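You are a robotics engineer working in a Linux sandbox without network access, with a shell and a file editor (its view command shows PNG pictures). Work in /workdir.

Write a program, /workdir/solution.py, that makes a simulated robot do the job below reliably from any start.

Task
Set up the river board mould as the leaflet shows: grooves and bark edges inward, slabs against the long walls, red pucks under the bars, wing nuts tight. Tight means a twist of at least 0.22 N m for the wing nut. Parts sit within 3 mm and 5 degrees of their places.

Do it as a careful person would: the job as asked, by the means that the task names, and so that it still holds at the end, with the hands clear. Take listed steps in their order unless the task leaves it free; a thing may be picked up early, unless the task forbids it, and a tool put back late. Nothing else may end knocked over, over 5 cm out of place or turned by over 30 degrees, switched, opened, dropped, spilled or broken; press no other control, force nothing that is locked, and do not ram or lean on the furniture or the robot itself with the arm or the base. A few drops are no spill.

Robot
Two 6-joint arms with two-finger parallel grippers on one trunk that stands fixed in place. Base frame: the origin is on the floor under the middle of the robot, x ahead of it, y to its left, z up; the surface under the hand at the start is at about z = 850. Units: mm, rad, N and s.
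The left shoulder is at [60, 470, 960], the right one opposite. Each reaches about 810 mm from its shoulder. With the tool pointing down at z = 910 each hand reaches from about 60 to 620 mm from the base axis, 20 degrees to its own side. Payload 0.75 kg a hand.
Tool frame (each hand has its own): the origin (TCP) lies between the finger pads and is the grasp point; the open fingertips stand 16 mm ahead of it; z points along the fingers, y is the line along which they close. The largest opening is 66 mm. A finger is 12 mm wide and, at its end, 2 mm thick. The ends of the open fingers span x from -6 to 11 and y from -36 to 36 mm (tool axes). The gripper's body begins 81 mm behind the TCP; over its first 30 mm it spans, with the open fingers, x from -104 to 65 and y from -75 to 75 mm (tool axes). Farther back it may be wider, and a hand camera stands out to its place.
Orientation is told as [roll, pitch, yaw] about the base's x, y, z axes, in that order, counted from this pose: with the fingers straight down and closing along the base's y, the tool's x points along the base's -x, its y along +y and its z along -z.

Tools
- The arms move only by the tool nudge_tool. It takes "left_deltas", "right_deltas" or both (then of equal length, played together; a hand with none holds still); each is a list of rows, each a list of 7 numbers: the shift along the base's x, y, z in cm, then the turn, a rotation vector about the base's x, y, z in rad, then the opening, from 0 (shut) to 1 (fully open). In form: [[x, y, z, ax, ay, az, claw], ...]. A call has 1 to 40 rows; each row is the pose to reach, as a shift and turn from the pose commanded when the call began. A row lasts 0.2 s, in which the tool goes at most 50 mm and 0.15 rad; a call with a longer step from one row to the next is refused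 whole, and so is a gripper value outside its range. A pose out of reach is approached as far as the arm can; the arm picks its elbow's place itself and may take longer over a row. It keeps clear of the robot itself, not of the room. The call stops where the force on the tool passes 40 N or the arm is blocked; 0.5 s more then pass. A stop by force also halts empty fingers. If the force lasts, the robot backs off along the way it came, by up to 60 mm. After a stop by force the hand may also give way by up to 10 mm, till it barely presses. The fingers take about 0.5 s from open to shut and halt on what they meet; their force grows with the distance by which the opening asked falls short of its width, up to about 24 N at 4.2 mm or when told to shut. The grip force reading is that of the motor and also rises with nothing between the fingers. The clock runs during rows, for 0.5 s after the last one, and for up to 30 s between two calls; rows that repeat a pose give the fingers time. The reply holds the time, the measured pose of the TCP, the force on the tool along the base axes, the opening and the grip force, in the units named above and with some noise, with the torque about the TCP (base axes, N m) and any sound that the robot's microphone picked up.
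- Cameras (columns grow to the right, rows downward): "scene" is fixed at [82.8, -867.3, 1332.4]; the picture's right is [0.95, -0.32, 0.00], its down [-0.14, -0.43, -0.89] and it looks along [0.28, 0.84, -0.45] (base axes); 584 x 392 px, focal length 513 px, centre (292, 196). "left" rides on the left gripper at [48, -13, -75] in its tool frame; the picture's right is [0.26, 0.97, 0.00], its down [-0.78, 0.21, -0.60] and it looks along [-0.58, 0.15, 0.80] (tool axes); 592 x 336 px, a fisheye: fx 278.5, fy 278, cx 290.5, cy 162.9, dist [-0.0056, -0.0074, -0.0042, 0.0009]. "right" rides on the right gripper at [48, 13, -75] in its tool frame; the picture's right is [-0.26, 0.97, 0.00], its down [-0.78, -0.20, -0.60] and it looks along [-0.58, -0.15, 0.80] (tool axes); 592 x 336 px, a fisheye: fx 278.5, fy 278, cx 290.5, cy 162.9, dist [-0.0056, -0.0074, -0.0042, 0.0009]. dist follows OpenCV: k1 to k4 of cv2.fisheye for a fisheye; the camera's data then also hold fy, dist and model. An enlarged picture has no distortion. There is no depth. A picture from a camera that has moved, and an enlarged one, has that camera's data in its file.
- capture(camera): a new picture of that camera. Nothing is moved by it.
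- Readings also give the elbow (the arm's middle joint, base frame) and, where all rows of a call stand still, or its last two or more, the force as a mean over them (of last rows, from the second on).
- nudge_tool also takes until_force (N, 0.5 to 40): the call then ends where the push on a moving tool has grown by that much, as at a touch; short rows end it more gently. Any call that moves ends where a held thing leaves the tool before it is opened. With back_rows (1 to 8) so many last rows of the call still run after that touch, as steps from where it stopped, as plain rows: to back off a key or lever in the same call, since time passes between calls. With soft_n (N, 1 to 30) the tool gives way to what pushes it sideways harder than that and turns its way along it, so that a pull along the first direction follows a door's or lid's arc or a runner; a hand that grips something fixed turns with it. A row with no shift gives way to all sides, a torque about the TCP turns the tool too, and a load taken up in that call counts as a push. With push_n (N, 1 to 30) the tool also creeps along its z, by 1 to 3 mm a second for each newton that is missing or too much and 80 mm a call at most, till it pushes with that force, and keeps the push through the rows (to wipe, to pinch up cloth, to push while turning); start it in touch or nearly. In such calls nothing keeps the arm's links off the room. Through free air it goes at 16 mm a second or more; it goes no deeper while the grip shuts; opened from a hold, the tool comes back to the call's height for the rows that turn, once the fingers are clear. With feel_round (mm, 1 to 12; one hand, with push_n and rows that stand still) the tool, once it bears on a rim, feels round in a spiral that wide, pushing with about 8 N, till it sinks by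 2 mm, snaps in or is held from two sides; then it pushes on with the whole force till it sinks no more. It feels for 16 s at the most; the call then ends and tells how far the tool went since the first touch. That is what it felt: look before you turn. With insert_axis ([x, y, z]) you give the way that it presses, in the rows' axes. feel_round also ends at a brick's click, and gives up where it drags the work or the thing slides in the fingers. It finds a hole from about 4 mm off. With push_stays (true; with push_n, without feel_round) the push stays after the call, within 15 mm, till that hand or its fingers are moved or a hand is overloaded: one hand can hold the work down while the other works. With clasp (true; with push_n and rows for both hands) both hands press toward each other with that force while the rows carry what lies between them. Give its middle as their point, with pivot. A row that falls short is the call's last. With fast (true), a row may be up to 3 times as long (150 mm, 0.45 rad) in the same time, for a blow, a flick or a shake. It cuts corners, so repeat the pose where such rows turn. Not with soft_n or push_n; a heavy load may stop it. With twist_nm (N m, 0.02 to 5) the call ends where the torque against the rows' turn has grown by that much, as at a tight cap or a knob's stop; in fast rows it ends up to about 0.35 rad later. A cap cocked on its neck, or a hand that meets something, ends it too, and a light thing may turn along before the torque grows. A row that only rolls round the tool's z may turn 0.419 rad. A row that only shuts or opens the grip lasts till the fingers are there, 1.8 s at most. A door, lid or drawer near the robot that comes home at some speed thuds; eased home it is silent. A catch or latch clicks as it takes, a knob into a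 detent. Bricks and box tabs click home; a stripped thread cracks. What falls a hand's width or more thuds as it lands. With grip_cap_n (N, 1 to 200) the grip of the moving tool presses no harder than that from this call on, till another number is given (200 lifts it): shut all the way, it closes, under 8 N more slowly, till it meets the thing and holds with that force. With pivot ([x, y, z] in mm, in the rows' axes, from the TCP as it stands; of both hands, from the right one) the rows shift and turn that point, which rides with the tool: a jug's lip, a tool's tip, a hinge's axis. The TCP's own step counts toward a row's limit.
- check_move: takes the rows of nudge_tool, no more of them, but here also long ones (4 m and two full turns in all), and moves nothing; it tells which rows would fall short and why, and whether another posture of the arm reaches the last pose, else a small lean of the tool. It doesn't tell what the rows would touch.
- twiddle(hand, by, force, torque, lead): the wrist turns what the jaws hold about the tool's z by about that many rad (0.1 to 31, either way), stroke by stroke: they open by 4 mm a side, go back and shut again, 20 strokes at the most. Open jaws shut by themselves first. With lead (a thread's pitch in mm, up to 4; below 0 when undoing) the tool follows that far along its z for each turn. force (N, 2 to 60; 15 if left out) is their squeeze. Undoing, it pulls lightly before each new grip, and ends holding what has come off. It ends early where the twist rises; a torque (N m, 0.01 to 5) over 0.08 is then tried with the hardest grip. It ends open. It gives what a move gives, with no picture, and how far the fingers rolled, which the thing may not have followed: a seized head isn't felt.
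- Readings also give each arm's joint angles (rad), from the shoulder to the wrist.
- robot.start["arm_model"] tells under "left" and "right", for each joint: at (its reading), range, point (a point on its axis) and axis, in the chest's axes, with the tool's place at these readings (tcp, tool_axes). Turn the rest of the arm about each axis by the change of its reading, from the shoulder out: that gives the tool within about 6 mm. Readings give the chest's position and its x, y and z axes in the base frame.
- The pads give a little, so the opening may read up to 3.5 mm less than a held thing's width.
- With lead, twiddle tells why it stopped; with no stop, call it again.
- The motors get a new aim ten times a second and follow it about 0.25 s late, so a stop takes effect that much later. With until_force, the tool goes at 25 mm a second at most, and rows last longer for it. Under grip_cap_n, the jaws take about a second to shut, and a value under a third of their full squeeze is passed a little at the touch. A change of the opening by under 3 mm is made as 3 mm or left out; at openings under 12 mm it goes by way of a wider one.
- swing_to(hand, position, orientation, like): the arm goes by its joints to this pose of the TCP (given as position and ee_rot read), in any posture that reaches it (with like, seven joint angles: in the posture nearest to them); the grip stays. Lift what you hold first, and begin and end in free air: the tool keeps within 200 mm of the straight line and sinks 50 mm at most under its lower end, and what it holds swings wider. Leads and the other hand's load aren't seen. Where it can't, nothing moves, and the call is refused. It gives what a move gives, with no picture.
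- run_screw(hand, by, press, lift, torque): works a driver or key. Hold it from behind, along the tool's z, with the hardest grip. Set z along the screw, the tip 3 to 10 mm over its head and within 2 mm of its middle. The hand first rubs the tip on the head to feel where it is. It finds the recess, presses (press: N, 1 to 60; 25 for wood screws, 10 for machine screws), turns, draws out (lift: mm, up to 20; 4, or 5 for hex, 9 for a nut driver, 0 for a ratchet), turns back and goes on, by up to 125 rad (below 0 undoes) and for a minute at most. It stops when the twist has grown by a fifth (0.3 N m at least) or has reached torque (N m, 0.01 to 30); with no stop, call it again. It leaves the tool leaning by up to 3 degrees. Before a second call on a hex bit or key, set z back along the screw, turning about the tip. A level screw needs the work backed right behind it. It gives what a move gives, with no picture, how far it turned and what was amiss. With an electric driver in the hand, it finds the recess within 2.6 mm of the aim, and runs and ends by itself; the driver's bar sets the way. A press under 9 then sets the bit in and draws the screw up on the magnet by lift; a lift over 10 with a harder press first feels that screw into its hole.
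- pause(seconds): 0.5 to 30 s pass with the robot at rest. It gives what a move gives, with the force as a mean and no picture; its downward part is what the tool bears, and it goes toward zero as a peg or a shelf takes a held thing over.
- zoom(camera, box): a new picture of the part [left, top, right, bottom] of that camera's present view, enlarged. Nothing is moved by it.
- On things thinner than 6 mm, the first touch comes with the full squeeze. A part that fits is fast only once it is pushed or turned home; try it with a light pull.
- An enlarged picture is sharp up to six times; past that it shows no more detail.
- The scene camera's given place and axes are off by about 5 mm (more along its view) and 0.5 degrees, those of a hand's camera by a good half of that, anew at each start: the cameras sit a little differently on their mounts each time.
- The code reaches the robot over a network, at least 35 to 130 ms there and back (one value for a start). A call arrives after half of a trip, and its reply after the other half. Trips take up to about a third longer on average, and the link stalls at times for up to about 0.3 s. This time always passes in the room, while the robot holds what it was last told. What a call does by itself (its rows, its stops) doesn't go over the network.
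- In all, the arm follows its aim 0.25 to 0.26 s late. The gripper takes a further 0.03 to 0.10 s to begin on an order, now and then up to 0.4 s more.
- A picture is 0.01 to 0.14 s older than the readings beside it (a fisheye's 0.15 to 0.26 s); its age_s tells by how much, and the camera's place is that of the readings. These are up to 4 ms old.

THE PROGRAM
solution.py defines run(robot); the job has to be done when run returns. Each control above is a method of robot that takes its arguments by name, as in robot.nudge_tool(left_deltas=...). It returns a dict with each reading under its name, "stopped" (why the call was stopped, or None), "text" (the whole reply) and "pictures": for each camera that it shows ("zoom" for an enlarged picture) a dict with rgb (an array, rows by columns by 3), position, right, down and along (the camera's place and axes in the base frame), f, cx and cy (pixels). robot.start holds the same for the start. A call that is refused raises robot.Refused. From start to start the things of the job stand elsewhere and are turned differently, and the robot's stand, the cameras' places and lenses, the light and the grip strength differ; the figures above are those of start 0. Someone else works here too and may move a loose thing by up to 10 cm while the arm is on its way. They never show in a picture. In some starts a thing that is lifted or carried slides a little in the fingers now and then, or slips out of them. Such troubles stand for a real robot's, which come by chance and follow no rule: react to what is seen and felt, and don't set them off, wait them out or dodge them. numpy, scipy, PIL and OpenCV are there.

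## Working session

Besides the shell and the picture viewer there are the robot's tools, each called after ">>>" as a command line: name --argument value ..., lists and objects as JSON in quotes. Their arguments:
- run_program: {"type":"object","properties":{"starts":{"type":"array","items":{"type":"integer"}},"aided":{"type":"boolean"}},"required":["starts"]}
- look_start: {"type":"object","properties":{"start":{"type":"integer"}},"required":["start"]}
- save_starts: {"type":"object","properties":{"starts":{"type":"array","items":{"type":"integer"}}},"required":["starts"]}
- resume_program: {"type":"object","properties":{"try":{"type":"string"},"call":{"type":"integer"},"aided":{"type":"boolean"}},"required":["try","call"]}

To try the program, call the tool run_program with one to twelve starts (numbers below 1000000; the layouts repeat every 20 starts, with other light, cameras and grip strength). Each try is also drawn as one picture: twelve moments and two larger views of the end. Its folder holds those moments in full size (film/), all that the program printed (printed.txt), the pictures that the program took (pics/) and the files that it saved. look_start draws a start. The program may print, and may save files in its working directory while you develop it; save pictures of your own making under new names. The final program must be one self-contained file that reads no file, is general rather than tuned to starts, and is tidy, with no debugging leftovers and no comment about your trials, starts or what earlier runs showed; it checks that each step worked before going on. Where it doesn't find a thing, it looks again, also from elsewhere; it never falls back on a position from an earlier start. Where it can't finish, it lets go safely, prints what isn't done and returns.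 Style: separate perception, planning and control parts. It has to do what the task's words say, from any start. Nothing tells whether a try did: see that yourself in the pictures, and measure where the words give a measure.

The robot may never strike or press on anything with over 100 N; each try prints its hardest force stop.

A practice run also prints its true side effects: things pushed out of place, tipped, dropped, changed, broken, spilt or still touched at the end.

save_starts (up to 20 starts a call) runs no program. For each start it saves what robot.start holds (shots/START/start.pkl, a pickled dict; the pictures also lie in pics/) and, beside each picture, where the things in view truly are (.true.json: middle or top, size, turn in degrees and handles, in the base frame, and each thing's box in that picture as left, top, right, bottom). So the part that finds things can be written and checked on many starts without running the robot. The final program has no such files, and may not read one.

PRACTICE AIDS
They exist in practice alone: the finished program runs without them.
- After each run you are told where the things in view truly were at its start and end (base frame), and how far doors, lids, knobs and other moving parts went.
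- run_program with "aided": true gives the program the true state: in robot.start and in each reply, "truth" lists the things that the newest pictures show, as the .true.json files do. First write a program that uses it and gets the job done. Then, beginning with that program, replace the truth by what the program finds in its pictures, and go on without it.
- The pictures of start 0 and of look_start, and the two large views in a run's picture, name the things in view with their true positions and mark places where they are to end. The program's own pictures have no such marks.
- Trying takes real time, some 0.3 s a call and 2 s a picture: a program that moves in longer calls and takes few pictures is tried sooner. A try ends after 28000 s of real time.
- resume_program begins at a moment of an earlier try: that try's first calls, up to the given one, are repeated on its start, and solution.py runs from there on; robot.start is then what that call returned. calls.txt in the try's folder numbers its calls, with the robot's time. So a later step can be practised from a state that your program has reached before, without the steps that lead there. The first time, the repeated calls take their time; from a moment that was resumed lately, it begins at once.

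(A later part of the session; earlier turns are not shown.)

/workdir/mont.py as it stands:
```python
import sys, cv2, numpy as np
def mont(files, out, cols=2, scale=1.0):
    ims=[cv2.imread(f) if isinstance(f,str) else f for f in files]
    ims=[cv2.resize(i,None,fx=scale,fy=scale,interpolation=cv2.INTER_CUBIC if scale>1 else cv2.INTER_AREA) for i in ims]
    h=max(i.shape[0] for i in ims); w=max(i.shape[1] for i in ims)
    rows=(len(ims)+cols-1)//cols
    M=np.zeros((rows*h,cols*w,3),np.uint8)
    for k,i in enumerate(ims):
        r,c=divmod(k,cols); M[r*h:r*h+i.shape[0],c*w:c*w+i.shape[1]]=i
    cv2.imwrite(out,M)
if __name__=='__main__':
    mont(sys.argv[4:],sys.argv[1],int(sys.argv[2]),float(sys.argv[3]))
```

>>> run_program --starts '[120,121,122,123,124,125,126,127,128,129,130,131]'

```text
start 120: the program ran to its end; ended at 1958 s after 971 calls; force stops 0; side effects: none; picture: runs/053_start120/film.png
truly, at the start (base frame, mm): long mould wall middle [527.0, 10.0, 882.0], turned -96.0 degrees; end wall middle [379.0, 487.0, 882.0], turned -62.0 degrees; clamp bar middle [390.0, -199.0, 870.0], turned -96.0 degrees; long mould wall middle [586.0, 4.0, 882.0], turned 84.0 degrees; end wall middle [566.0, 546.0, 876.0], turned -59.0 degrees; clamp bar middle [384.0, -259.0, 870.0], turned -96.0 degrees; walnut slab middle [455.0, 250.0, 874.0], turned 174.0 degrees; ash slab middle [465.0, 341.0, 874.0], turned 174.0 degrees; pressure puck middle [283.0, -309.0, 869.0], turned -96.0 degrees; wide washer middle [278.0, -361.0, 871.0], turned -96.0 degrees; pressure puck middle [353.0, -316.0, 869.0], turned -96.0 degrees; wide washer middle [347.0, -368.0, 871.0], turned -96.0 degrees; pressure puck middle [433.0, -328.0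, 869.0], turned 84.0 degrees; wide washer middle [417.0, -375.0, 871.0], turned -96.0 degrees; pressure puck middle [546.0, -366.0, 869.0], turned -24.0 degrees; wide washer middle [487.0, -383.0, 871.0], turned -96.0 degrees
truly, at the end (base frame, mm): long mould wall middle [289.0, 36.0, 899.0], turned -96.0 degrees; end wall middle [393.0, 176.0, 899.0], turned -96.0 degrees; clamp bar middle [370.0, -53.0, 927.0], turned -96.0 degrees; long mould wall middle [465.0, 18.0, 899.0], turned 84.0 degrees; end wall middle [361.0, -123.0, 899.0], turned -96.0 degrees; clamp bar middle [386.0, 104.0, 927.0], turned -96.0 degrees; walnut slab middle [330.0, 33.0, 891.0], turned -96.0 degrees; ash slab middle [425.0, 20.0, 891.0], turned 84.0 degrees; pressure puck middle [422.0, -60.0, 911.0], turned 2.0 degrees; wide washer middle [456.0, -63.0, 936.0], turned 138.0 degrees; pressure puck middle [316.0, -48.0, 911.0], turned 168.0 degrees; wide washer middle [283.0, -45.0, 936.0], turned 177.0 degrees; pressure puck middle [439.0, 99.0, 911.0], turned -41.0 degrees; wide washer middle [298.0, 114.0, 936.0], turned 56.0 degrees; pressure puck middle [332.0, 111.0, 911.0], turned -105.0 degrees; wide washer middle [473.0, 96.0, 936.0], turned 6.0 degrees
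Setback in step 3: lost sight of the end wall
Setback in step 3: lost sight of the end wall
Setback in step 3: lost sight of the end wall
Setback in step 3: stopped in row 6 (right hand): the held thing left the tool; the commanded pose is now the measured one
Setback in step 6: lost sight of the bar
The mould is set up.

start 121: the program ran to its end; ended at 2126 s after 1100 calls; force stops 0; side effects: none; picture: runs/053_start121/film.png
truly, at the start (base frame, mm): long mould wall middle [577.0, 110.0, 882.0], turned -96.0 degrees; end wall middle [483.0, 527.0, 882.0], turned -96.0 degrees; clamp bar middle [440.0, -99.0, 870.0], turned -96.0 degrees; long mould wall middle [636.0, 104.0, 882.0], turned 84.0 degrees; end wall middle [568.0, 571.0, 882.0], turned -96.0 degrees; clamp bar middle [434.0, -159.0, 870.0], turned -96.0 degrees; walnut slab middle [505.0, 350.0, 874.0], turned 174.0 degrees; ash slab middle [515.0, 441.0, 874.0], turned 174.0 degrees; pressure puck middle [333.0, -209.0, 869.0], turned -96.0 degrees; wide washer middle [328.0, -261.0, 871.0], turned -96.0 degrees; pressure puck middle [403.0, -216.0, 869.0], turned -96.0 degrees; wide washer middle [397.0, -268.0, 871.0], turned -96.0 degrees; pressure puck middle [472.0, -223.0, 869.0], turned -96.0 degrees; wide washer middle [467.0, -275.0, 871.0], turned -96.0 degrees; pressure puck middle [577.0, -223.0, 869.0], turned -26.0 degrees; wide washer middle [537.0, -283.0, 871.0], turned -96.0 degrees
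truly, at the end (base frame, mm): long mould wall middle [340.0, 137.0, 899.0], turned -95.0 degrees; end wall middle [442.0, 278.0, 899.0], turned -95.0 degrees; clamp bar middle [435.0, 207.0, 927.0], turned 85.0 degrees; long mould wall middle [516.0, 120.0, 899.0], turned 85.0 degrees; end wall middle [414.0, -22.0, 899.0], turned -95.0 degrees; clamp bar middle [421.0, 49.0, 927.0], turned -95.0 degrees; walnut slab middle [380.0, 133.0, 891.0], turned -95.0 degrees; ash slab middle [475.0, 122.0, 891.0], turned 85.0 degrees; pressure puck middle [473.0, 43.0, 911.0], turned 109.0 degrees; wide washer middle [507.0, 40.0, 936.0], turned 108.0 degrees; pressure puck middle [367.0, 54.0, 911.0], turned 170.0 degrees; wide washer middle [333.0, 56.0, 936.0], turned 73.0 degrees; pressure puck middle [382.0, 214.0, 911.0], turned -70.0 degrees; wide washer middle [523.0, 199.0, 936.0], turned 140.0 degrees; pressure puck middle [489.0, 203.0, 911.0], turned -62.0 degrees; wide washer middle [348.0, 215.0, 936.0], turned 45.0 degrees
Setback in step 4: lost sight of the ash slab
Setback in step 6: lost sight of the bar
Setback in step 6: the grip does not suit the place
Setback in step 6: the grip does not suit the place
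The mould is set up.

start 122: the program ran to its end; ended at 1932 s after 986 calls; force stops 0; side effects: none; picture: runs/053_start122/film.png
truly, at the start (base frame, mm): long mould wall middle [577.0, -40.0, 882.0], turned -96.0 degrees; end wall middle [483.0, 377.0, 882.0], turned -96.0 degrees; clamp bar middle [440.0, -249.0, 870.0], turned -96.0 degrees; long mould wall middle [636.0, -46.0, 882.0], turned 84.0 degrees; end wall middle [568.0, 421.0, 882.0], turned -96.0 degrees; clamp bar middle [434.0, -309.0, 870.0], turned -96.0 degrees; walnut slab middle [505.0, 200.0, 874.0], turned 174.0 degrees; ash slab middle [515.0, 291.0, 874.0], turned 174.0 degrees; pressure puck middle [333.0, -359.0, 869.0], turned -96.0 degrees; wide washer middle [328.0, -411.0, 871.0], turned -96.0 degrees; pressure puck middle [403.0, -366.0, 869.0], turned -96.0 degrees; wide washer middle [397.0, -418.0, 871.0], turned -96.0 degrees; pressure puck middle [507.0, -366.0, 869.0], turned -17.0 degrees; wide washer middle [467.0, -425.0, 871.0], turned -96.0 degrees; pressure puck middle [573.0, -386.0, 869.0], turned -176.0 degrees; wide washer middle [537.0, -433.0, 871.0], turned -96.0 degrees
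truly, at the end (base frame, mm): long mould wall middle [341.0, -14.0, 899.0], turned -96.0 degrees; end wall middle [446.0, 126.0, 899.0], turned 84.0 degrees; clamp bar middle [421.0, -103.0, 927.0], turned -96.0 degrees; long mould wall middle [516.0, -33.0, 899.0], turned 84.0 degrees; end wall middle [412.0, -173.0, 899.0], turned -96.0 degrees; clamp bar middle [436.0, 54.0, 927.0], turned 84.0 degrees; walnut slab middle [381.0, -20.0, 891.0], turned -96.0 degrees; ash slab middle [476.0, -27.0, 891.0], turned 84.0 degrees; pressure puck middle [366.0, -99.0, 911.0], turned -72.0 degrees; wide washer middle [507.0, -113.0, 936.0], turned 63.0 degrees; pressure puck middle [473.0, -110.0, 911.0], turned 34.0 degrees; wide washer middle [333.0, -95.0, 936.0], turned -32.0 degrees; pressure puck middle [384.0, 61.0, 911.0], turned -57.0 degrees; wide washer middle [350.0, 65.0, 936.0], turned -133.0 degrees; pressure puck middle [490.0, 49.0, 911.0], turned -122.0 degrees; wide washer middle [524.0, 46.0, 936.0], turned -2.0 degrees
Setback in step 3: lost sight of the end wall
Setback in step 4: lost sight of the walnut slab
The mould is set up.

start 123: the program ran to its end; ended at 1764 s after 938 calls; force stops 0; side effects: none; picture: runs/053_start123/film.png
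truly, at the start (base frame, mm): long mould wall middle [527.0, 10.0, 882.0], turned -96.0 degrees; end wall middle [433.0, 427.0, 882.0], turned -96.0 degrees; clamp bar middle [390.0, -199.0, 870.0], turned -96.0 degrees; long mould wall middle [586.0, 4.0, 882.0], turned 84.0 degrees; end wall middle [553.0, 543.0, 877.0], turned 45.0 degrees; clamp bar middle [384.0, -259.0, 870.0], turned -96.0 degrees; walnut slab middle [455.0, 250.0, 874.0], turned 174.0 degrees; ash slab middle [465.0, 341.0, 874.0], turned 174.0 degrees; pressure puck middle [283.0, -309.0, 869.0], turned -96.0 degrees; wide washer middle [278.0, -361.0, 871.0], turned -96.0 degrees; pressure puck middle [353.0, -316.0, 869.0], turned -96.0 degrees; wide washer middle [347.0, -368.0, 871.0], turned -96.0 degrees; pressure puck middle [436.0, -331.0, 869.0], turned 6.0 degrees; wide washer middle [417.0, -376.0, 871.0], turned -96.0 degrees; pressure puck middle [518.0, -349.0, 869.0], turned 44.0 degrees; wide washer middle [487.0, -383.0, 871.0], turned -96.0 degrees
truly, at the end (base frame, mm): long mould wall middle [292.0, 36.0, 899.0], turned -97.0 degrees; end wall middle [395.0, 176.0, 899.0], turned -97.0 degrees; clamp bar middle [371.0, -53.0, 927.0], turned -97.0 degrees; long mould wall middle [467.0, 16.0, 899.0], turned 83.0 degrees; end wall middle [362.0, -124.0, 899.0], turned -97.0 degrees; clamp bar middle [388.0, 105.0, 927.0], turned 83.0 degrees; walnut slab middle [332.0, 33.0, 891.0], turned -97.0 degrees; ash slab middle [426.0, 19.0, 891.0], turned 83.0 degrees; pressure puck middle [423.0, -60.0, 911.0], turned 93.0 degrees; wide washer middle [457.0, -64.0, 936.0], turned 132.0 degrees; pressure puck middle [316.0, -49.0, 911.0], turned -147.0 degrees; wide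 washer middle [284.0, -44.0, 936.0], turned -108.0 degrees; pressure puck middle [441.0, 98.0, 911.0], turned -121.0 degrees; wide washer middle [302.0, 115.0, 936.0], turned 73.0 degrees; pressure puck middle [334.0, 112.0, 911.0], turned -172.0 degrees; wing nut middle [457.0, -64.0, 947.0], turned -9.0 degrees
Setback in step 8: lost sight of the wing nut
The mould is set up.

start 124: the program ran to its end; ended at 1639 s after 736 calls; force stops 0; side effects: none; picture: runs/053_start124/film.png
truly, at the start (base frame, mm): long mould wall middle [527.0, 10.0, 882.0], turned -96.0 degrees; end wall middle [429.0, 420.0, 882.0], turned 97.0 degrees; clamp bar middle [390.0, -199.0, 870.0], turned -96.0 degrees; long mould wall middle [586.0, 4.0, 882.0], turned 84.0 degrees; end wall middle [578.0, 549.0, 860.0], turned 111.0 degrees; clamp bar middle [384.0, -259.0, 870.0], turned -96.0 degrees; walnut slab middle [455.0, 250.0, 874.0], turned 174.0 degrees; ash slab middle [465.0, 341.0, 874.0], turned 174.0 degrees; pressure puck middle [283.0, -309.0, 869.0], turned -96.0 degrees; wide washer middle [278.0, -361.0, 871.0], turned -96.0 degrees; pressure puck middle [353.0, -316.0, 869.0], turned -96.0 degrees; wide washer middle [347.0, -368.0, 871.0], turned -96.0 degrees; pressure puck middle [432.0, -326.0, 869.0], turned 169.0 degrees; wide washer middle [417.0, -376.0, 871.0], turned -96.0 degrees; pressure puck middle [529.0, -353.0, 869.0], turned 47.0 degrees; wide washer middle [487.0, -383.0, 871.0], turned -96.0 degrees
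truly, at the end (base frame, mm): long mould wall middle [289.0, 35.0, 899.0], turned -96.0 degrees; end wall middle [393.0, 176.0, 899.0], turned -96.0 degrees; clamp bar middle [370.0, -53.0, 927.0], turned -96.0 degrees; long mould wall middle [465.0, 17.0, 899.0], turned 84.0 degrees; end wall middle [361.0, -123.0, 899.0], turned 84.0 degrees; clamp bar middle [386.0, 104.0, 927.0], turned 84.0 degrees; walnut slab middle [329.0, 32.0, 891.0], turned -96.0 degrees; ash slab middle [424.0, 20.0, 891.0], turned 84.0 degrees; pressure puck middle [315.0, -48.0, 911.0], turned 92.0 degrees; wide washer middle [282.0, -45.0, 936.0], turned 38.0 degrees; pressure puck middle [423.0, -58.0, 911.0], turned 33.0 degrees; wide washer middle [317.0, -56.0, 936.0], turned -152.0 degrees; pressure puck middle [438.0, 100.0, 911.0], turned 41.0 degrees; wide washer middle [456.0, -63.0, 936.0], turned 48.0 degrees; pressure puck middle [331.0, 111.0, 911.0], turned 26.0 degrees; wide washer middle [298.0, 114.0, 936.0], turned 45.0 degrees
Setback in step 4: stopped in row 8 (left hand): the held thing left the tool; the commanded pose is now the measured one
Setback in step 7: lost sight of the washer
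Setback in step 7: stopped in row 14 (right hand): the held thing left the tool; the commanded pose is now the measured one
Stopped: no washer was found
Not done: washer not in its place; wing nut not in its place.

start 125: the program ran to its end; ended at 2192 s after 1108 calls; force stops 0; side effects: none; picture: runs/053_start125/film.png
truly, at the start (base frame, mm): long mould wall middle [577.0, 60.0, 882.0], turned -96.0 degrees; end wall middle [483.0, 477.0, 882.0], turned -96.0 degrees; clamp bar middle [440.0, -149.0, 870.0], turned -96.0 degrees; long mould wall middle [636.0, 54.0, 882.0], turned 84.0 degrees; end wall middle [583.0, 543.0, 882.0], turned -73.0 degrees; clamp bar middle [434.0, -209.0, 870.0], turned -96.0 degrees; walnut slab middle [505.0, 300.0, 874.0], turned 174.0 degrees; ash slab middle [515.0, 391.0, 874.0], turned 174.0 degrees; pressure puck middle [333.0, -259.0, 869.0], turned -96.0 degrees; wide washer middle [328.0, -311.0, 871.0], turned -96.0 degrees; pressure puck middle [403.0, -266.0, 869.0], turned -96.0 degrees; wide washer middle [397.0, -319.0, 871.0], turned -96.0 degrees; pressure puck middle [472.0, -273.0, 869.0], turned -96.0 degrees; wide washer middle [467.0, -326.0, 871.0], turned -96.0 degrees; pressure puck middle [568.0, -359.0, 869.0], turned 144.0 degrees; wide washer middle [537.0, -333.0, 871.0], turned -96.0 degrees
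truly, at the end (base frame, mm): long mould wall middle [341.0, 86.0, 899.0], turned -95.0 degrees; end wall middle [444.0, 227.0, 899.0], turned 85.0 degrees; clamp bar middle [423.0, -2.0, 927.0], turned -95.0 degrees; long mould wall middle [517.0, 70.0, 899.0], turned 85.0 degrees; end wall middle [414.0, -72.0, 899.0], turned -95.0 degrees; clamp bar middle [436.0, 157.0, 927.0], turned 84.0 degrees; walnut slab middle [381.0, 83.0, 891.0], turned -95.0 degrees; ash slab middle [476.0, 72.0, 891.0], turned 85.0 degrees; pressure puck middle [474.0, -7.0, 911.0], turned -56.0 degrees; wide washer middle [509.0, -11.0, 936.0], turned 73.0 degrees; pressure puck middle [367.0, 2.0, 911.0], turned 47.0 degrees; wide washer middle [335.0, 5.0, 936.0], turned 162.0 degrees; pressure puck middle [489.0, 151.0, 911.0], turned 114.0 degrees; wide washer middle [524.0, 149.0, 936.0], turned -150.0 degrees; pressure puck middle [382.0, 162.0, 911.0], turned 98.0 degrees; wide washer middle [349.0, 165.0, 936.0], turned -10.0 degrees
Setback in step 2: stopped in row 5 (left hand): the held thing left the tool; the commanded pose is now the measured one
Setback in step 2: lost sight of the long wall
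Setback in step 8: stopped in row 1 (left hand): the held thing left the tool; the commanded pose is now the measured one
The mould is set up.

start 126: the program ran to its end; ended at 1659 s after 780 calls; force stops 0; side effects: none; picture: runs/053_start126/film.png
truly, at the start (base frame, mm): long mould wall middle [527.0, 60.0, 882.0], turned -96.0 degrees; end wall middle [433.0, 477.0, 882.0], turned -96.0 degrees; clamp bar middle [390.0, -149.0, 870.0], turned -96.0 degrees; long mould wall middle [586.0, 54.0, 882.0], turned 84.0 degrees; end wall middle [479.0, 610.0, 860.0], turned -94.0 degrees; clamp bar middle [384.0, -209.0, 870.0], turned -96.0 degrees; walnut slab middle [455.0, 300.0, 874.0], turned 174.0 degrees; ash slab middle [465.0, 391.0, 874.0], turned 174.0 degrees; pressure puck middle [283.0, -259.0, 869.0], turned -96.0 degrees; wide washer middle [278.0, -311.0, 871.0], turned -96.0 degrees; pressure puck middle [353.0, -266.0, 869.0], turned -96.0 degrees; wide washer middle [347.0, -318.0, 871.0], turned -96.0 degrees; pressure puck middle [422.0, -273.0, 869.0], turned -96.0 degrees; wide washer middle [417.0, -325.0, 871.0], turned -96.0 degrees; pressure puck middle [534.0, -277.0, 869.0], turned -113.0 degrees; wide washer middle [487.0, -333.0, 871.0], turned -96.0 degrees
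truly, at the end (base frame, mm): long mould wall middle [289.0, 85.0, 899.0], turned -96.0 degrees; end wall middle [391.0, 225.0, 899.0], turned 84.0 degrees; clamp bar middle [369.0, -4.0, 927.0], turned -96.0 degrees; long mould wall middle [464.0, 66.0, 899.0], turned 83.0 degrees; end wall middle [360.0, -73.0, 899.0], turned -96.0 degrees; clamp bar middle [385.0, 155.0, 927.0], turned -96.0 degrees; walnut slab middle [329.0, 82.0, 891.0], turned -96.0 degrees; ash slab middle [423.0, 70.0, 891.0], turned 83.0 degrees; pressure puck middle [420.0, -9.0, 911.0], turned 63.0 degrees; wide washer middle [298.0, 164.0, 936.0], turned -163.0 degrees; pressure puck middle [315.0, 2.0, 911.0], turned 54.0 degrees; wide washer middle [282.0, 5.0, 936.0], turned 166.0 degrees; pressure puck middle [332.0, 161.0, 911.0], turned -112.0 degrees; wide washer middle [455.0, -13.0, 936.0], turned -13.0 degrees; pressure puck middle [438.0, 151.0, 911.0], turned -89.0 degrees; wide washer middle [343.0, -47.0, 880.0], turned 171.0 degrees
Setback in step 7: lost sight of the washer
Setback in step 7: lost sight of the washer
Setback in step 7: lost sight of the washer
Setback in step 7: lost sight of the washer
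Setback in step 7: lost sight of the washer
Setback in step 7: lost sight of the washer
Setback in step 7: lost sight of the washer
Setback in step 7: lost sight of the washer
Setback in step 7: lost sight of the washer
Setback in step 7: lost sight of the washer
Setback in step 7: lost sight of the washer
Setback in step 7: lost sight of the washer
Setback in step 7: lost sight of the washer
Setback in step 7: lost sight of the washer
Setback in step 7: lost sight of the washer
Stopped: the washer would not go in place
Not done: washer not in its place; wing nut not in its place.

start 127: the program ran to its end; ended at 1854 s after 970 calls; force stops 0; side effects: none; picture: runs/053_start127/film.png
truly, at the start (base frame, mm): long mould wall middle [577.0, -40.0, 882.0], turned -96.0 degrees; end wall middle [483.0, 377.0, 882.0], turned -96.0 degrees; clamp bar middle [440.0, -249.0, 870.0], turned -96.0 degrees; long mould wall middle [622.0, -30.0, 882.0], turned 89.0 degrees; end wall middle [591.0, 509.0, 870.0], turned -115.0 degrees; clamp bar middle [434.0, -309.0, 870.0], turned -96.0 degrees; walnut slab middle [505.0, 200.0, 874.0], turned 174.0 degrees; ash slab middle [515.0, 291.0, 874.0], turned 174.0 degrees; pressure puck middle [333.0, -359.0, 869.0], turned -96.0 degrees; wide washer middle [328.0, -411.0, 871.0], turned -96.0 degrees; pressure puck middle [403.0, -366.0, 869.0], turned -96.0 degrees; wide washer middle [397.0, -418.0, 871.0], turned -96.0 degrees; pressure puck middle [489.0, -386.0, 869.0], turned 83.0 degrees; wide washer middle [467.0, -425.0, 871.0], turned -96.0 degrees; pressure puck middle [565.0, -385.0, 869.0], turned 56.0 degrees; wide washer middle [537.0, -433.0, 871.0], turned -96.0 degrees
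truly, at the end (base frame, mm): long mould wall middle [340.0, -15.0, 899.0], turned -96.0 degrees; end wall middle [445.0, 125.0, 899.0], turned 84.0 degrees; clamp bar middle [421.0, -104.0, 927.0], turned -96.0 degrees; long mould wall middle [516.0, -33.0, 899.0], turned 84.0 degrees; end wall middle [413.0, -174.0, 899.0], turned 84.0 degrees; clamp bar middle [437.0, 54.0, 927.0], turned 84.0 degrees; walnut slab middle [380.0, -20.0, 891.0], turned -96.0 degrees; ash slab middle [476.0, -28.0, 891.0], turned 84.0 degrees; pressure puck middle [366.0, -98.0, 911.0], turned -86.0 degrees; wide washer middle [506.0, -114.0, 936.0], turned 90.0 degrees; pressure puck middle [473.0, -111.0, 911.0], turned 13.0 degrees; wide washer middle [333.0, -95.0, 936.0], turned -22.0 degrees; pressure puck middle [384.0, 61.0, 911.0], turned 28.0 degrees; wide washer middle [350.0, 64.0, 936.0], turned 39.0 degrees; pressure puck middle [491.0, 50.0, 911.0], turned 111.0 degrees; wide washer middle [524.0, 45.0, 936.0], turned -147.0 degrees
Setback in step 4: lost sight of the walnut slab
Setback in step 8: stopped in row 1 (left hand): the held thing left the tool; the commanded pose is now the measured one
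The mould is set up.

start 128: the program ran to its end; ended at 2199 s after 1092 calls; force stops 0; side effects: none; picture: runs/053_start128/film.png
truly, at the start (base frame, mm): long mould wall middle [577.0, 60.0, 882.0], turned -96.0 degrees; end wall middle [417.0, 480.0, 882.0], turned 82.0 degrees; clamp bar middle [440.0, -149.0, 870.0], turned -96.0 degrees; long mould wall middle [636.0, 54.0, 882.0], turned 84.0 degrees; end wall middle [564.0, 553.0, 882.0], turned 82.0 degrees; clamp bar middle [434.0, -209.0, 870.0], turned -96.0 degrees; walnut slab middle [505.0, 300.0, 874.0], turned 174.0 degrees; ash slab middle [515.0, 391.0, 874.0], turned 174.0 degrees; pressure puck middle [333.0, -259.0, 869.0], turned -96.0 degrees; wide washer middle [328.0, -311.0, 871.0], turned -96.0 degrees; pressure puck middle [403.0, -266.0, 869.0], turned -96.0 degrees; wide washer middle [397.0, -318.0, 871.0], turned -96.0 degrees; pressure puck middle [472.0, -273.0, 869.0], turned -96.0 degrees; wide washer middle [467.0, -325.0, 871.0], turned -96.0 degrees; pressure puck middle [587.0, -253.0, 869.0], turned -71.0 degrees; wide washer middle [537.0, -333.0, 871.0], turned -96.0 degrees
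truly, at the end (base frame, mm): long mould wall middle [335.0, 87.0, 899.0], turned -95.0 degrees; end wall middle [438.0, 228.0, 899.0], turned 85.0 degrees; clamp bar middle [415.0, -2.0, 927.0], turned -95.0 degrees; long mould wall middle [510.0, 70.0, 899.0], turned 84.0 degrees; end wall middle [408.0, -71.0, 899.0], turned 85.0 degrees; clamp bar middle [430.0, 158.0, 927.0], turned 85.0 degrees; walnut slab middle [376.0, 81.0, 891.0], turned -95.0 degrees; ash slab middle [469.0, 73.0, 891.0], turned 84.0 degrees; pressure puck middle [468.0, -6.0, 911.0], turned 73.0 degrees; wide washer middle [503.0, -10.0, 936.0], turned 25.0 degrees; pressure puck middle [364.0, 1.0, 911.0], turned 56.0 degrees; wide washer middle [328.0, 7.0, 936.0], turned 102.0 degrees; pressure puck middle [377.0, 160.0, 911.0], turned 120.0 degrees; pressure puck middle [482.0, 154.0, 911.0], turned 57.0 degrees; wide washer middle [344.0, 166.0, 936.0], turned 1.0 degrees; wing nut middle [502.0, -10.0, 947.0], turned -6.0 degrees
Setback in step 4: lost sight of the ash slab
Setback in step 4: lost sight of the ash slab
Setback in step 6: stopped in row 7 (right hand): the held thing left the tool; the commanded pose is now the measured one
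Setback in step 7: lost sight of the washer
Setback in step 7: stopped in row 6 (left hand): the held thing left the tool; the commanded pose is now the measured one
Setback in step 8: stopped in row 1 (left hand): the held thing left the tool; the commanded pose is now the measured one
The mould is set up.

start 129: the program ran to its end; ended at 1960 s after 987 calls; force stops 0; side effects: none; picture: runs/053_start129/film.png
truly, at the start (base frame, mm): long mould wall middle [527.0, 10.0, 882.0], turned -96.0 degrees; end wall middle [433.0, 427.0, 882.0], turned -96.0 degrees; clamp bar middle [390.0, -199.0, 870.0], turned -96.0 degrees; long mould wall middle [586.0, 4.0, 882.0], turned 84.0 degrees; end wall middle [518.0, 471.0, 882.0], turned -96.0 degrees; clamp bar middle [384.0, -259.0, 870.0], turned -96.0 degrees; walnut slab middle [455.0, 250.0, 874.0], turned 174.0 degrees; ash slab middle [465.0, 341.0, 874.0], turned 174.0 degrees; pressure puck middle [283.0, -309.0, 869.0], turned -96.0 degrees; wide washer middle [278.0, -361.0, 871.0], turned -96.0 degrees; pressure puck middle [353.0, -316.0, 869.0], turned -96.0 degrees; wide washer middle [347.0, -368.0, 871.0], turned -96.0 degrees; pressure puck middle [422.0, -323.0, 869.0], turned -96.0 degrees; wide washer middle [417.0, -376.0, 871.0], turned -96.0 degrees; pressure puck middle [540.0, -405.0, 869.0], turned 64.0 degrees; wide washer middle [487.0, -383.0, 871.0], turned -96.0 degrees
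truly, at the end (base frame, mm): long mould wall middle [290.0, 35.0, 899.0], turned -96.0 degrees; end wall middle [392.0, 176.0, 899.0], turned -96.0 degrees; clamp bar middle [370.0, -53.0, 927.0], turned -96.0 degrees; long mould wall middle [466.0, 17.0, 899.0], turned 84.0 degrees; end wall middle [363.0, -124.0, 899.0], turned 84.0 degrees; clamp bar middle [386.0, 105.0, 927.0], turned -96.0 degrees; walnut slab middle [330.0, 29.0, 891.0], turned -96.0 degrees; ash slab middle [425.0, 20.0, 891.0], turned 84.0 degrees; pressure puck middle [423.0, -59.0, 911.0], turned -73.0 degrees; wide washer middle [456.0, -63.0, 936.0], turned 83.0 degrees; pressure puck middle [318.0, -51.0, 911.0], turned -160.0 degrees; wide washer middle [282.0, -45.0, 936.0], turned 57.0 degrees; pressure puck middle [439.0, 101.0, 911.0], turned -128.0 degrees; wide washer middle [299.0, 114.0, 936.0], turned -25.0 degrees; pressure puck middle [333.0, 109.0, 911.0], turned 178.0 degrees; wide washer middle [473.0, 96.0, 936.0], turned 5.0 degrees
Setback in step 7: lost sight of the washer
Setback in step 8: stopped in row 1 (right hand): the held thing left the tool; the commanded pose is now the measured one
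The mould is set up.

start 130: the program ran to its end; ended at 2186 s after 1027 calls; force stops 0; side effects: none; picture: runs/053_start130/film.png
truly, at the start (base frame, mm): long mould wall middle [577.0, 10.0, 882.0], turned -96.0 degrees; end wall middle [483.0, 427.0, 882.0], turned -96.0 degrees; clamp bar middle [440.0, -199.0, 870.0], turned -96.0 degrees; long mould wall middle [636.0, 4.0, 882.0], turned 84.0 degrees; end wall middle [598.0, 559.0, 877.0], turned 22.0 degrees; clamp bar middle [434.0, -259.0, 870.0], turned -96.0 degrees; walnut slab middle [505.0, 250.0, 874.0], turned 174.0 degrees; ash slab middle [515.0, 341.0, 874.0], turned 174.0 degrees; pressure puck middle [333.0, -309.0, 869.0], turned -96.0 degrees; wide washer middle [328.0, -361.0, 871.0], turned -96.0 degrees; pressure puck middle [403.0, -316.0, 869.0], turned -96.0 degrees; wide washer middle [397.0, -368.0, 871.0], turned -96.0 degrees; pressure puck middle [472.0, -323.0, 869.0], turned -96.0 degrees; wide washer middle [467.0, -375.0, 871.0], turned -96.0 degrees; pressure puck middle [565.0, -344.0, 869.0], turned 29.0 degrees; wide washer middle [537.0, -383.0, 871.0], turned -96.0 degrees
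truly, at the end (base frame, mm): long mould wall middle [340.0, 36.0, 899.0], turned -96.0 degrees; end wall middle [441.0, 176.0, 899.0], turned 84.0 degrees; clamp bar middle [420.0, -53.0, 927.0], turned -96.0 degrees; long mould wall middle [515.0, 18.0, 899.0], turned 84.0 degrees; end wall middle [412.0, -123.0, 899.0], turned -96.0 degrees; clamp bar middle [436.0, 104.0, 927.0], turned 84.0 degrees; walnut slab middle [380.0, 33.0, 891.0], turned -96.0 degrees; ash slab middle [475.0, 21.0, 891.0], turned 84.0 degrees; pressure puck middle [471.0, -59.0, 911.0], turned -38.0 degrees; wide washer middle [506.0, -63.0, 936.0], turned 86.0 degrees; pressure puck middle [365.0, -49.0, 911.0], turned 33.0 degrees; wide washer middle [332.0, -45.0, 936.0], turned 69.0 degrees; pressure puck middle [381.0, 111.0, 911.0], turned 76.0 degrees; wide washer middle [349.0, 114.0, 936.0], turned -126.0 degrees; pressure puck middle [489.0, 100.0, 911.0], turned -67.0 degrees; wide washer middle [523.0, 96.0, 936.0], turned -2.0 degrees
Setback in step 3: stopped in row 9 (right hand): the held thing left the tool; the commanded pose is now the measured one
Setback in step 8: stopped in row 7 (right hand): the held thing left the tool; the commanded pose is now the measured one
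The mould is set up.

start 131: the program ran to its end; ended at 1906 s after 1006 calls; force stops 0; side effects: none; picture: runs/053_start131/film.png
truly, at the start (base frame, mm): long mould wall middle [577.0, 10.0, 882.0], turned -96.0 degrees; end wall middle [483.0, 427.0, 882.0], turned -96.0 degrees; clamp bar middle [440.0, -199.0, 870.0], turned -96.0 degrees; long mould wall middle [636.0, 4.0, 882.0], turned 84.0 degrees; end wall middle [581.0, 541.0, 870.0], turned 94.0 degrees; clamp bar middle [434.0, -259.0, 870.0], turned -96.0 degrees; walnut slab middle [505.0, 250.0, 874.0], turned 174.0 degrees; ash slab middle [515.0, 341.0, 874.0], turned 174.0 degrees; pressure puck middle [333.0, -309.0, 869.0], turned -96.0 degrees; wide washer middle [328.0, -361.0, 871.0], turned -96.0 degrees; pressure puck middle [403.0, -316.0, 869.0], turned -96.0 degrees; wide washer middle [397.0, -368.0, 871.0], turned -96.0 degrees; pressure puck middle [440.0, -319.0, 869.0], turned 114.0 degrees; wide washer middle [467.0, -375.0, 871.0], turned -96.0 degrees; pressure puck middle [601.0, -373.0, 869.0], turned -35.0 degrees; wide washer middle [537.0, -383.0, 871.0], turned -96.0 degrees
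truly, at the end (base frame, mm): long mould wall middle [340.0, 35.0, 899.0], turned -96.0 degrees; end wall middle [441.0, 176.0, 899.0], turned 84.0 degrees; clamp bar middle [421.0, -53.0, 927.0], turned -96.0 degrees; long mould wall middle [516.0, 17.0, 899.0], turned 84.0 degrees; end wall middle [414.0, -124.0, 899.0], turned 84.0 degrees; clamp bar middle [437.0, 105.0, 927.0], turned -96.0 degrees; walnut slab middle [380.0, 32.0, 891.0], turned -96.0 degrees; ash slab middle [475.0, 19.0, 891.0], turned 84.0 degrees; pressure puck middle [383.0, 113.0, 911.0], turned -148.0 degrees; wide washer middle [507.0, -62.0, 936.0], turned 180.0 degrees; pressure puck middle [367.0, -47.0, 911.0], turned -147.0 degrees; wide washer middle [333.0, -45.0, 936.0], turned 168.0 degrees; pressure puck middle [473.0, -60.0, 911.0], turned -87.0 degrees; wide washer middle [349.0, 115.0, 936.0], turned -169.0 degrees; pressure puck middle [488.0, 101.0, 911.0], turned 49.0 degrees; wide washer middle [522.0, 97.0, 936.0], turned -163.0 degrees
The mould is set up.
```

View /workdir/runs/053_start124/film.png

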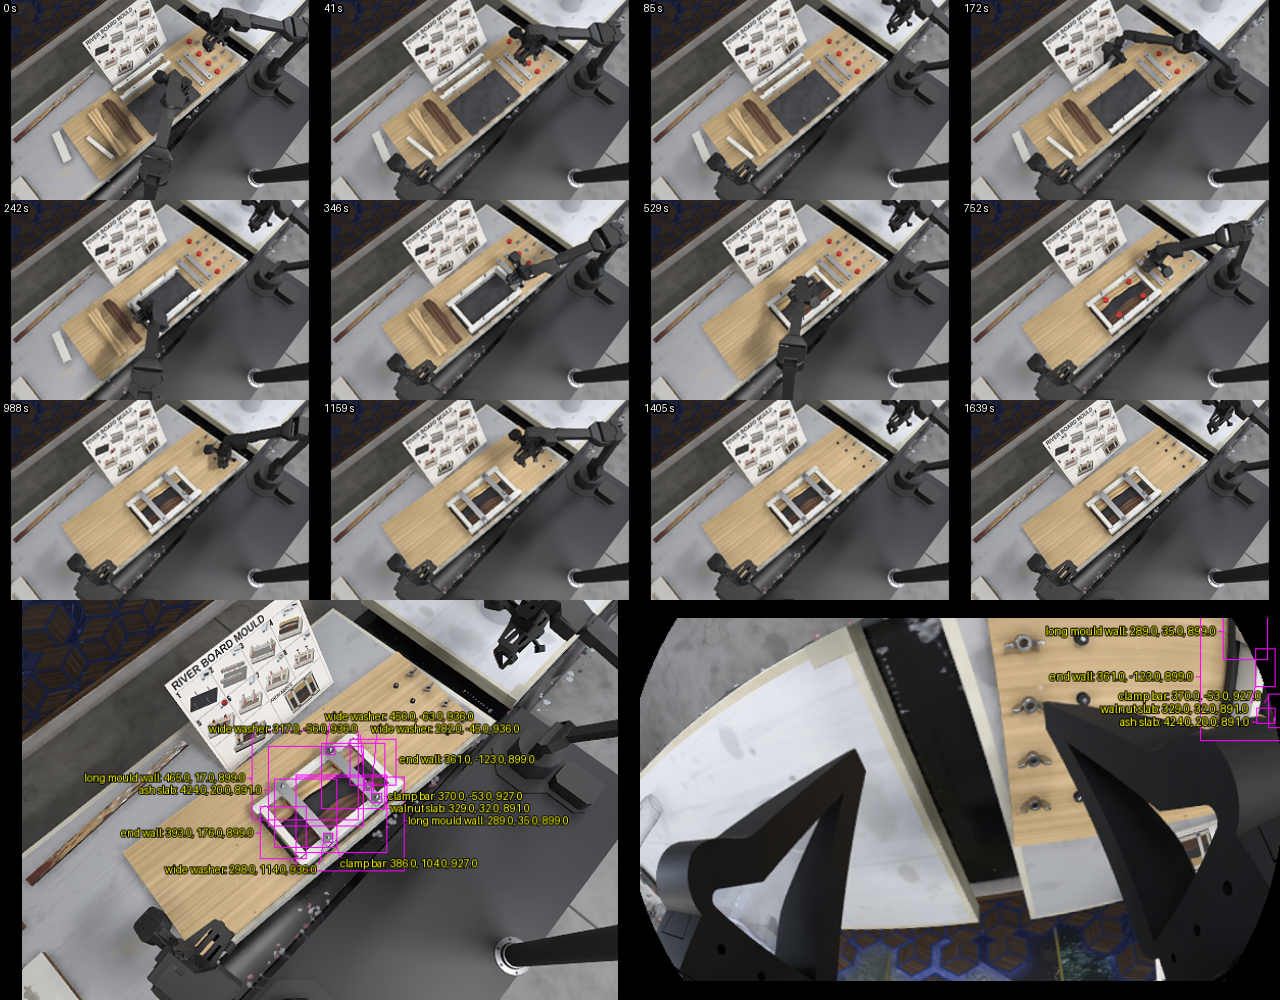

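```bash
cd /workdir; cat tmp/calls.py; cat runs/053_start124/printed.txt; ls runs/053_start124/pics | grep -c png;  tail -150 runs/053_start124/calls.txt | awk '{printf "%s %s %s| ", $1,$2,substr($4,1,2)}'; grep -n "WASHER\b\|WASHER_" src/c_parts.py; grep -n "def washer_shape" -A14 src/c_parts.py
```

```text
import glob,os,json,sys,numpy as np
run,a,b=sys.argv[1],float(sys.argv[2]),float(sys.argv[3])
calls=[l.split() for l in open(f'runs/{run}/calls.txt')]
p=iter(sorted(glob.glob(f'runs/{run}/pics/*zoom.json'),key=lambda f:int(os.path.basename(f).split('_')[0])))
k=0;out=[]
for c in calls:
    if c[3]=='zoom':
        f=next(p); d=json.load(open(f)); P=np.array(d['position']).round().astype(int)
        if a<float(c[1])<b: out.append(f"{k}n {float(c[1]):.0f}s #{os.path.basename(f)[:-10]}{'W' if d['f']<300 else ''}({P[0]},{P[1]},{P[2]})")
        k=0
    else: k+=1
print(' '.join(out))
Setback in step 4: stopped in row 8 (left hand): the held thing left the tool; the commanded pose is now the measured one
Setback in step 7: lost sight of the washer
Setback in step 7: stopped in row 14 (right hand): the held thing left the tool; the commanded pose is now the measured one
Stopped: no washer was found
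Not done: washer not in its place; wing nut not in its place.
231
587 1142.8 zo| 588 1146.0 nu| 589 1146.0 zo| 590 1149.0 nu| 591 1149.0 zo| 592 1154.2 nu| 593 1154.2 zo| 594 1159.2 nu| 595 1159.2 zo| 596 1172.2 nu| 597 1177.8 nu| 598 1177.9 zo| 599 1184.1 nu| 600 1184.2 zo| 601 1187.9 nu| 602 1187.9 zo| 603 1192.2 nu| 604 1192.2 zo| 605 1195.3 nu| 606 1195.3 zo| 607 1200.8 nu| 608 1200.8 zo| 609 1206.5 nu| 610 1206.6 zo| 611 1209.3 nu| 612 1209.4 zo| 613 1212.3 nu| 614 1212.3 zo| 615 1217.2 nu| 616 1217.3 zo| 617 1244.0 nu| 618 1244.0 zo| 619 1249.4 nu| 620 1249.5 zo| 621 1255.7 nu| 622 1260.5 nu| 623 1260.6 zo| 624 1264.5 nu| 625 1264.6 zo| 626 1267.5 nu| 627 1267.6 zo| 628 1270.4 nu| 629 1270.5 zo| 630 1275.4 nu| 631 1275.4 zo| 632 1280.3 nu| 633 1280.4 zo| 634 1289.7 nu| 635 1289.8 zo| 636 1296.0 nu| 637 1296.0 zo| 638 1303.7 nu| 639 1303.7 zo| 640 1309.0 nu| 641 1309.1 zo| 642 1314.6 nu| 643 1314.7 zo| 644 1320.5 nu| 645 1320.5 zo| 646 1329.5 nu| 647 1335.3 nu| 648 1335.3 zo| 649 1341.7 nu| 650 1341.7 zo| 651 1345.9 nu| 652 1346.0 zo| 653 1350.2 nu| 654 1350.2 zo| 655 1353.4 nu| 656 1353.4 zo| 657 1358.9 nu| 658 1358.9 zo| 659 1364.5 nu| 660 1364.5 zo| 661 1367.5 nu| 662 1367.6 zo| 663 1370.5 nu| 664 1370.5 zo| 665 1375.5 nu| 666 1375.5 zo| 667 1404.7 nu| 668 1409.9 nu| 669 1410.0 zo| 670 1416.4 nu| 671 1416.5 zo| 672 1425.6 nu| 673 1425.7 zo| 674 1431.1 nu| 675 1431.2 zo| 676 1437.0 nu| 677 1437.0 zo| 678 1443.0 nu| 679 1443.0 zo| 680 1455.7 nu| 681 1455.7 zo| 682 1461.2 nu| 683 1461.3 zo| 684 1466.5 nu| 685 1466.5 zo| 686 1470.8 nu| 687 1470.9 zo| 688 1474.0 nu| 689 1474.0 zo| 690 1477.0 nu| 691 1477.1 zo| 692 1482.3 nu| 693 1482.3 zo| 694 1487.5 nu| 695 1487.5 zo| 696 1500.6 nu| 697 1506.6 nu| 698 1506.6 zo| 699 1513.1 nu| 700 1513.1 zo| 701 1516.7 nu| 702 1516.8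 zo| 703 1521.1 nu| 704 1521.2 zo| 705 1524.6 nu| 706 1524.6 zo| 707 1530.0 nu| 708 1530.0 zo| 709 1535.4 nu| 710 1535.4 zo| 711 1538.6 nu| 712 1538.6 zo| 713 1541.8 nu| 714 1541.8 zo| 715 1547.5 nu| 716 1547.6 zo| 717 1576.8 nu| 718 1582.3 nu| 719 1582.3 zo| 720 1588.5 nu| 721 1588.5 zo| 722 1596.8 nu| 723 1596.8 zo| 724 1602.1 nu| 725 1602.1 zo| 726 1607.6 nu| 727 1607.6 zo| 728 1613.6 nu| 729 1613.6 zo| 730 1619.0 nu| 731 1620.8 nu| 732 1626.1 nu| 733 1626.2 zo| 734 1632.2 nu| 735 1632.2 zo| 736 1638.6 nu| 24:WASHER_RADIUS, WASHER_HEIGHT = 11.85, 2.0
131:WASHER = Kind('washer', disc_shape(WASHER_RADIUS, WASHER_HEIGHT, METAL, 4.4), MIRROR, 4, 0.006, 0, (8, 0))
```

```bash
cd /workdir; python3 tmp/calls.py 053_start124 1040 1270; echo; python3 tmp/calls.py 053_start126 960 1300; cat runs/053_start126/printed.txt | head -3
```

```text
2n 1045s #584(478,-61,1070) 0n 1046s #585W(478,-61,1070) 1n 1049s #587(479,-41,1052) 4n 1054s #592(480,-40,1038) 5n 1061s #598(481,-39,1059) 2n 1076s #601(480,-398,995) 4n 1082s #606(477,-398,993) 2n 1100s #609(292,97,1075) 0n 1100s #611W(292,97,1075) 1n 1103s #613(313,114,1058) 9n 1114s #623(313,115,1044) 6n 1121s #630(313,115,1063) 1n 1128s #632W(249,-5,1128) 1n 1134s #634W(326,-106,1123) 1n 1139s #636W(445,-201,1105) 1n 1143s #638W(438,-263,1132) 1n 1146s #640W(465,-394,1098) 1n 1149s #642W(325,-370,1097) 1n 1154s #644W(345,-300,1106) 1n 1159s #647W(275,-181,1144) 2n 1178s #650W(260,21,1134) 1n 1184s #652W(348,137,1116) 1n 1188s #654W(438,165,1083) 1n 1192s #656W(457,262,1134) 1n 1195s #658W(349,210,1154) 1n 1201s #660W(466,434,1153) 1n 1207s #662W(386,452,1160) 1n 1209s #664W(480,450,1136) 1n 1212s #666W(430,587,1152) 1n 1217s #668W(515,472,1144) 1n 1244s #671W(268,54,1140) 1n 1250s #673W(300,-11,1146) 2n 1261s #676W(451,-233,1111) 1n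 1265s #678W(432,-304,1137) 1n 1268s #680W(456,-438,1099)

2n 970s #565(277,-291,996) 4n 977s #570(276,-292,998) 2n 990s #573(458,-34,1068) 0n 991s #574W(458,-34,1068) 1n 994s #576(477,-25,1054) 14n 1030s #592W(261,81,1159) 1n 1034s #594W(312,33,1180) 1n 1040s #596W(388,8,1216) 1n 1047s #598W(360,99,1166) 1n 1052s #600W(301,151,1194) 2n 1061s #604W(280,-88,1193) 1n 1066s #606W(414,-195,1165) 1n 1076s #608(416,-348,995) 6n 1086s #615(413,-349,992) 1n 1090s #617(455,-46,1070) 0n 1091s #618W(455,-46,1070) 1n 1094s #620(476,-26,1052) 17n 1132s #639W(261,78,1158) 1n 1135s #641W(314,34,1181) 1n 1141s #643W(388,11,1216) 2n 1160s #646(500,-351,992) 5n 1168s #652(498,-353,990) 1n 1173s #654(455,-44,1071) 0n 1174s #655W(455,-44,1071) 1n 1177s #658(475,-27,1051) 17n 1224s #676W(259,79,1160) 2n 1233s #679W(353,-165,1127) 1n 1238s #681W(407,-262,1126) 1n 1250s #684(480,-39,1046) 5n 1258s #690(476,-35,1048) 2n 1275s #693(458,-45,1068) 0n 1276s #694W(458,-45,1068) 1n 1278s #696(477,-26,1060) 4n 1285s #701(478,-24,1047) 6n 1293s #708(477,-25,1062)
Setback in step 7: lost sight of the washer
Setback in step 7: lost sight of the washer
Setback in step 7: lost sight of the washer
```

>>> save_starts --starts '[124,126]'

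```text
shots/124: start.pkl, pics/000_scene.true.json, pics/000_right.true.json, pics/000_left.true.json
shots/126: start.pkl, pics/000_scene.true.json, pics/000_right.true.json, pics/000_left.true.json
```

```bash
cd /workdir; python3 tmp/calls.py 053_start124 900 1046; python3 tmp/calls.py 053_start126 1300 1420; P=runs/053_start124/pics; Q=runs/053_start126/pics; python3 mont.py tmp/a.png 3 0.75 $P/632_zoom.png $P/634_zoom.png $P/671_zoom.png $Q/592_zoom.png $Q/596_zoom.png $Q/676_zoom.png
```

```text
12n 902s #518W(377,-210,1126) 1n 906s #520W(423,-311,1128) 1n 914s #522(369,-250,982) 5n 921s #528(367,-252,980) 7n 936s #536W(242,-5,1142) 1n 938s #539W(206,-44,1185) 1n 944s #541W(259,-128,1190) 1n 952s #543W(234,-22,1166) 1n 958s #545W(188,17,1202) 1n 964s #547W(166,-81,1190) 1n 969s #549W(315,-177,1190) 1n 984s #551(244,-361,991) 4n 991s #557(243,-363,993) 2n 1002s #560(286,-67,1065) 0n 1002s #561W(286,-67,1065) 1n 1005s #563(305,-68,1052) 3n 1009s #567(305,-66,1039) 5n 1016s #573(304,-66,1054) 1n 1022s #575(412,-408,990) 4n 1029s #580(409,-409,988) 2n 1045s #584(478,-61,1070)
2n 1306s #711(431,-202,994) 11n 1320s #724(431,-203,985) 2n 1335s #727(272,126,1069) 0n 1335s #728W(272,126,1069) 1n 1338s #730(304,135,1054) 6n 1350s #737(306,140,1042) 5n 1356s #743(306,140,1058) 3n 1372s #747W(268,78,1139) 1n 1377s #749W(345,43,1158) 2n 1387s #753W(420,-141,1095) 1n 1391s #755W(418,-197,1129) 1n 1394s #757W(460,-319,1099) 1n 1396s #759W(319,-317,1098) 1n 1401s #761W(333,-249,1108) 1n 1405s #763W(267,-130,1148) 1n 1418s #765W(245,-32,1134)
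```

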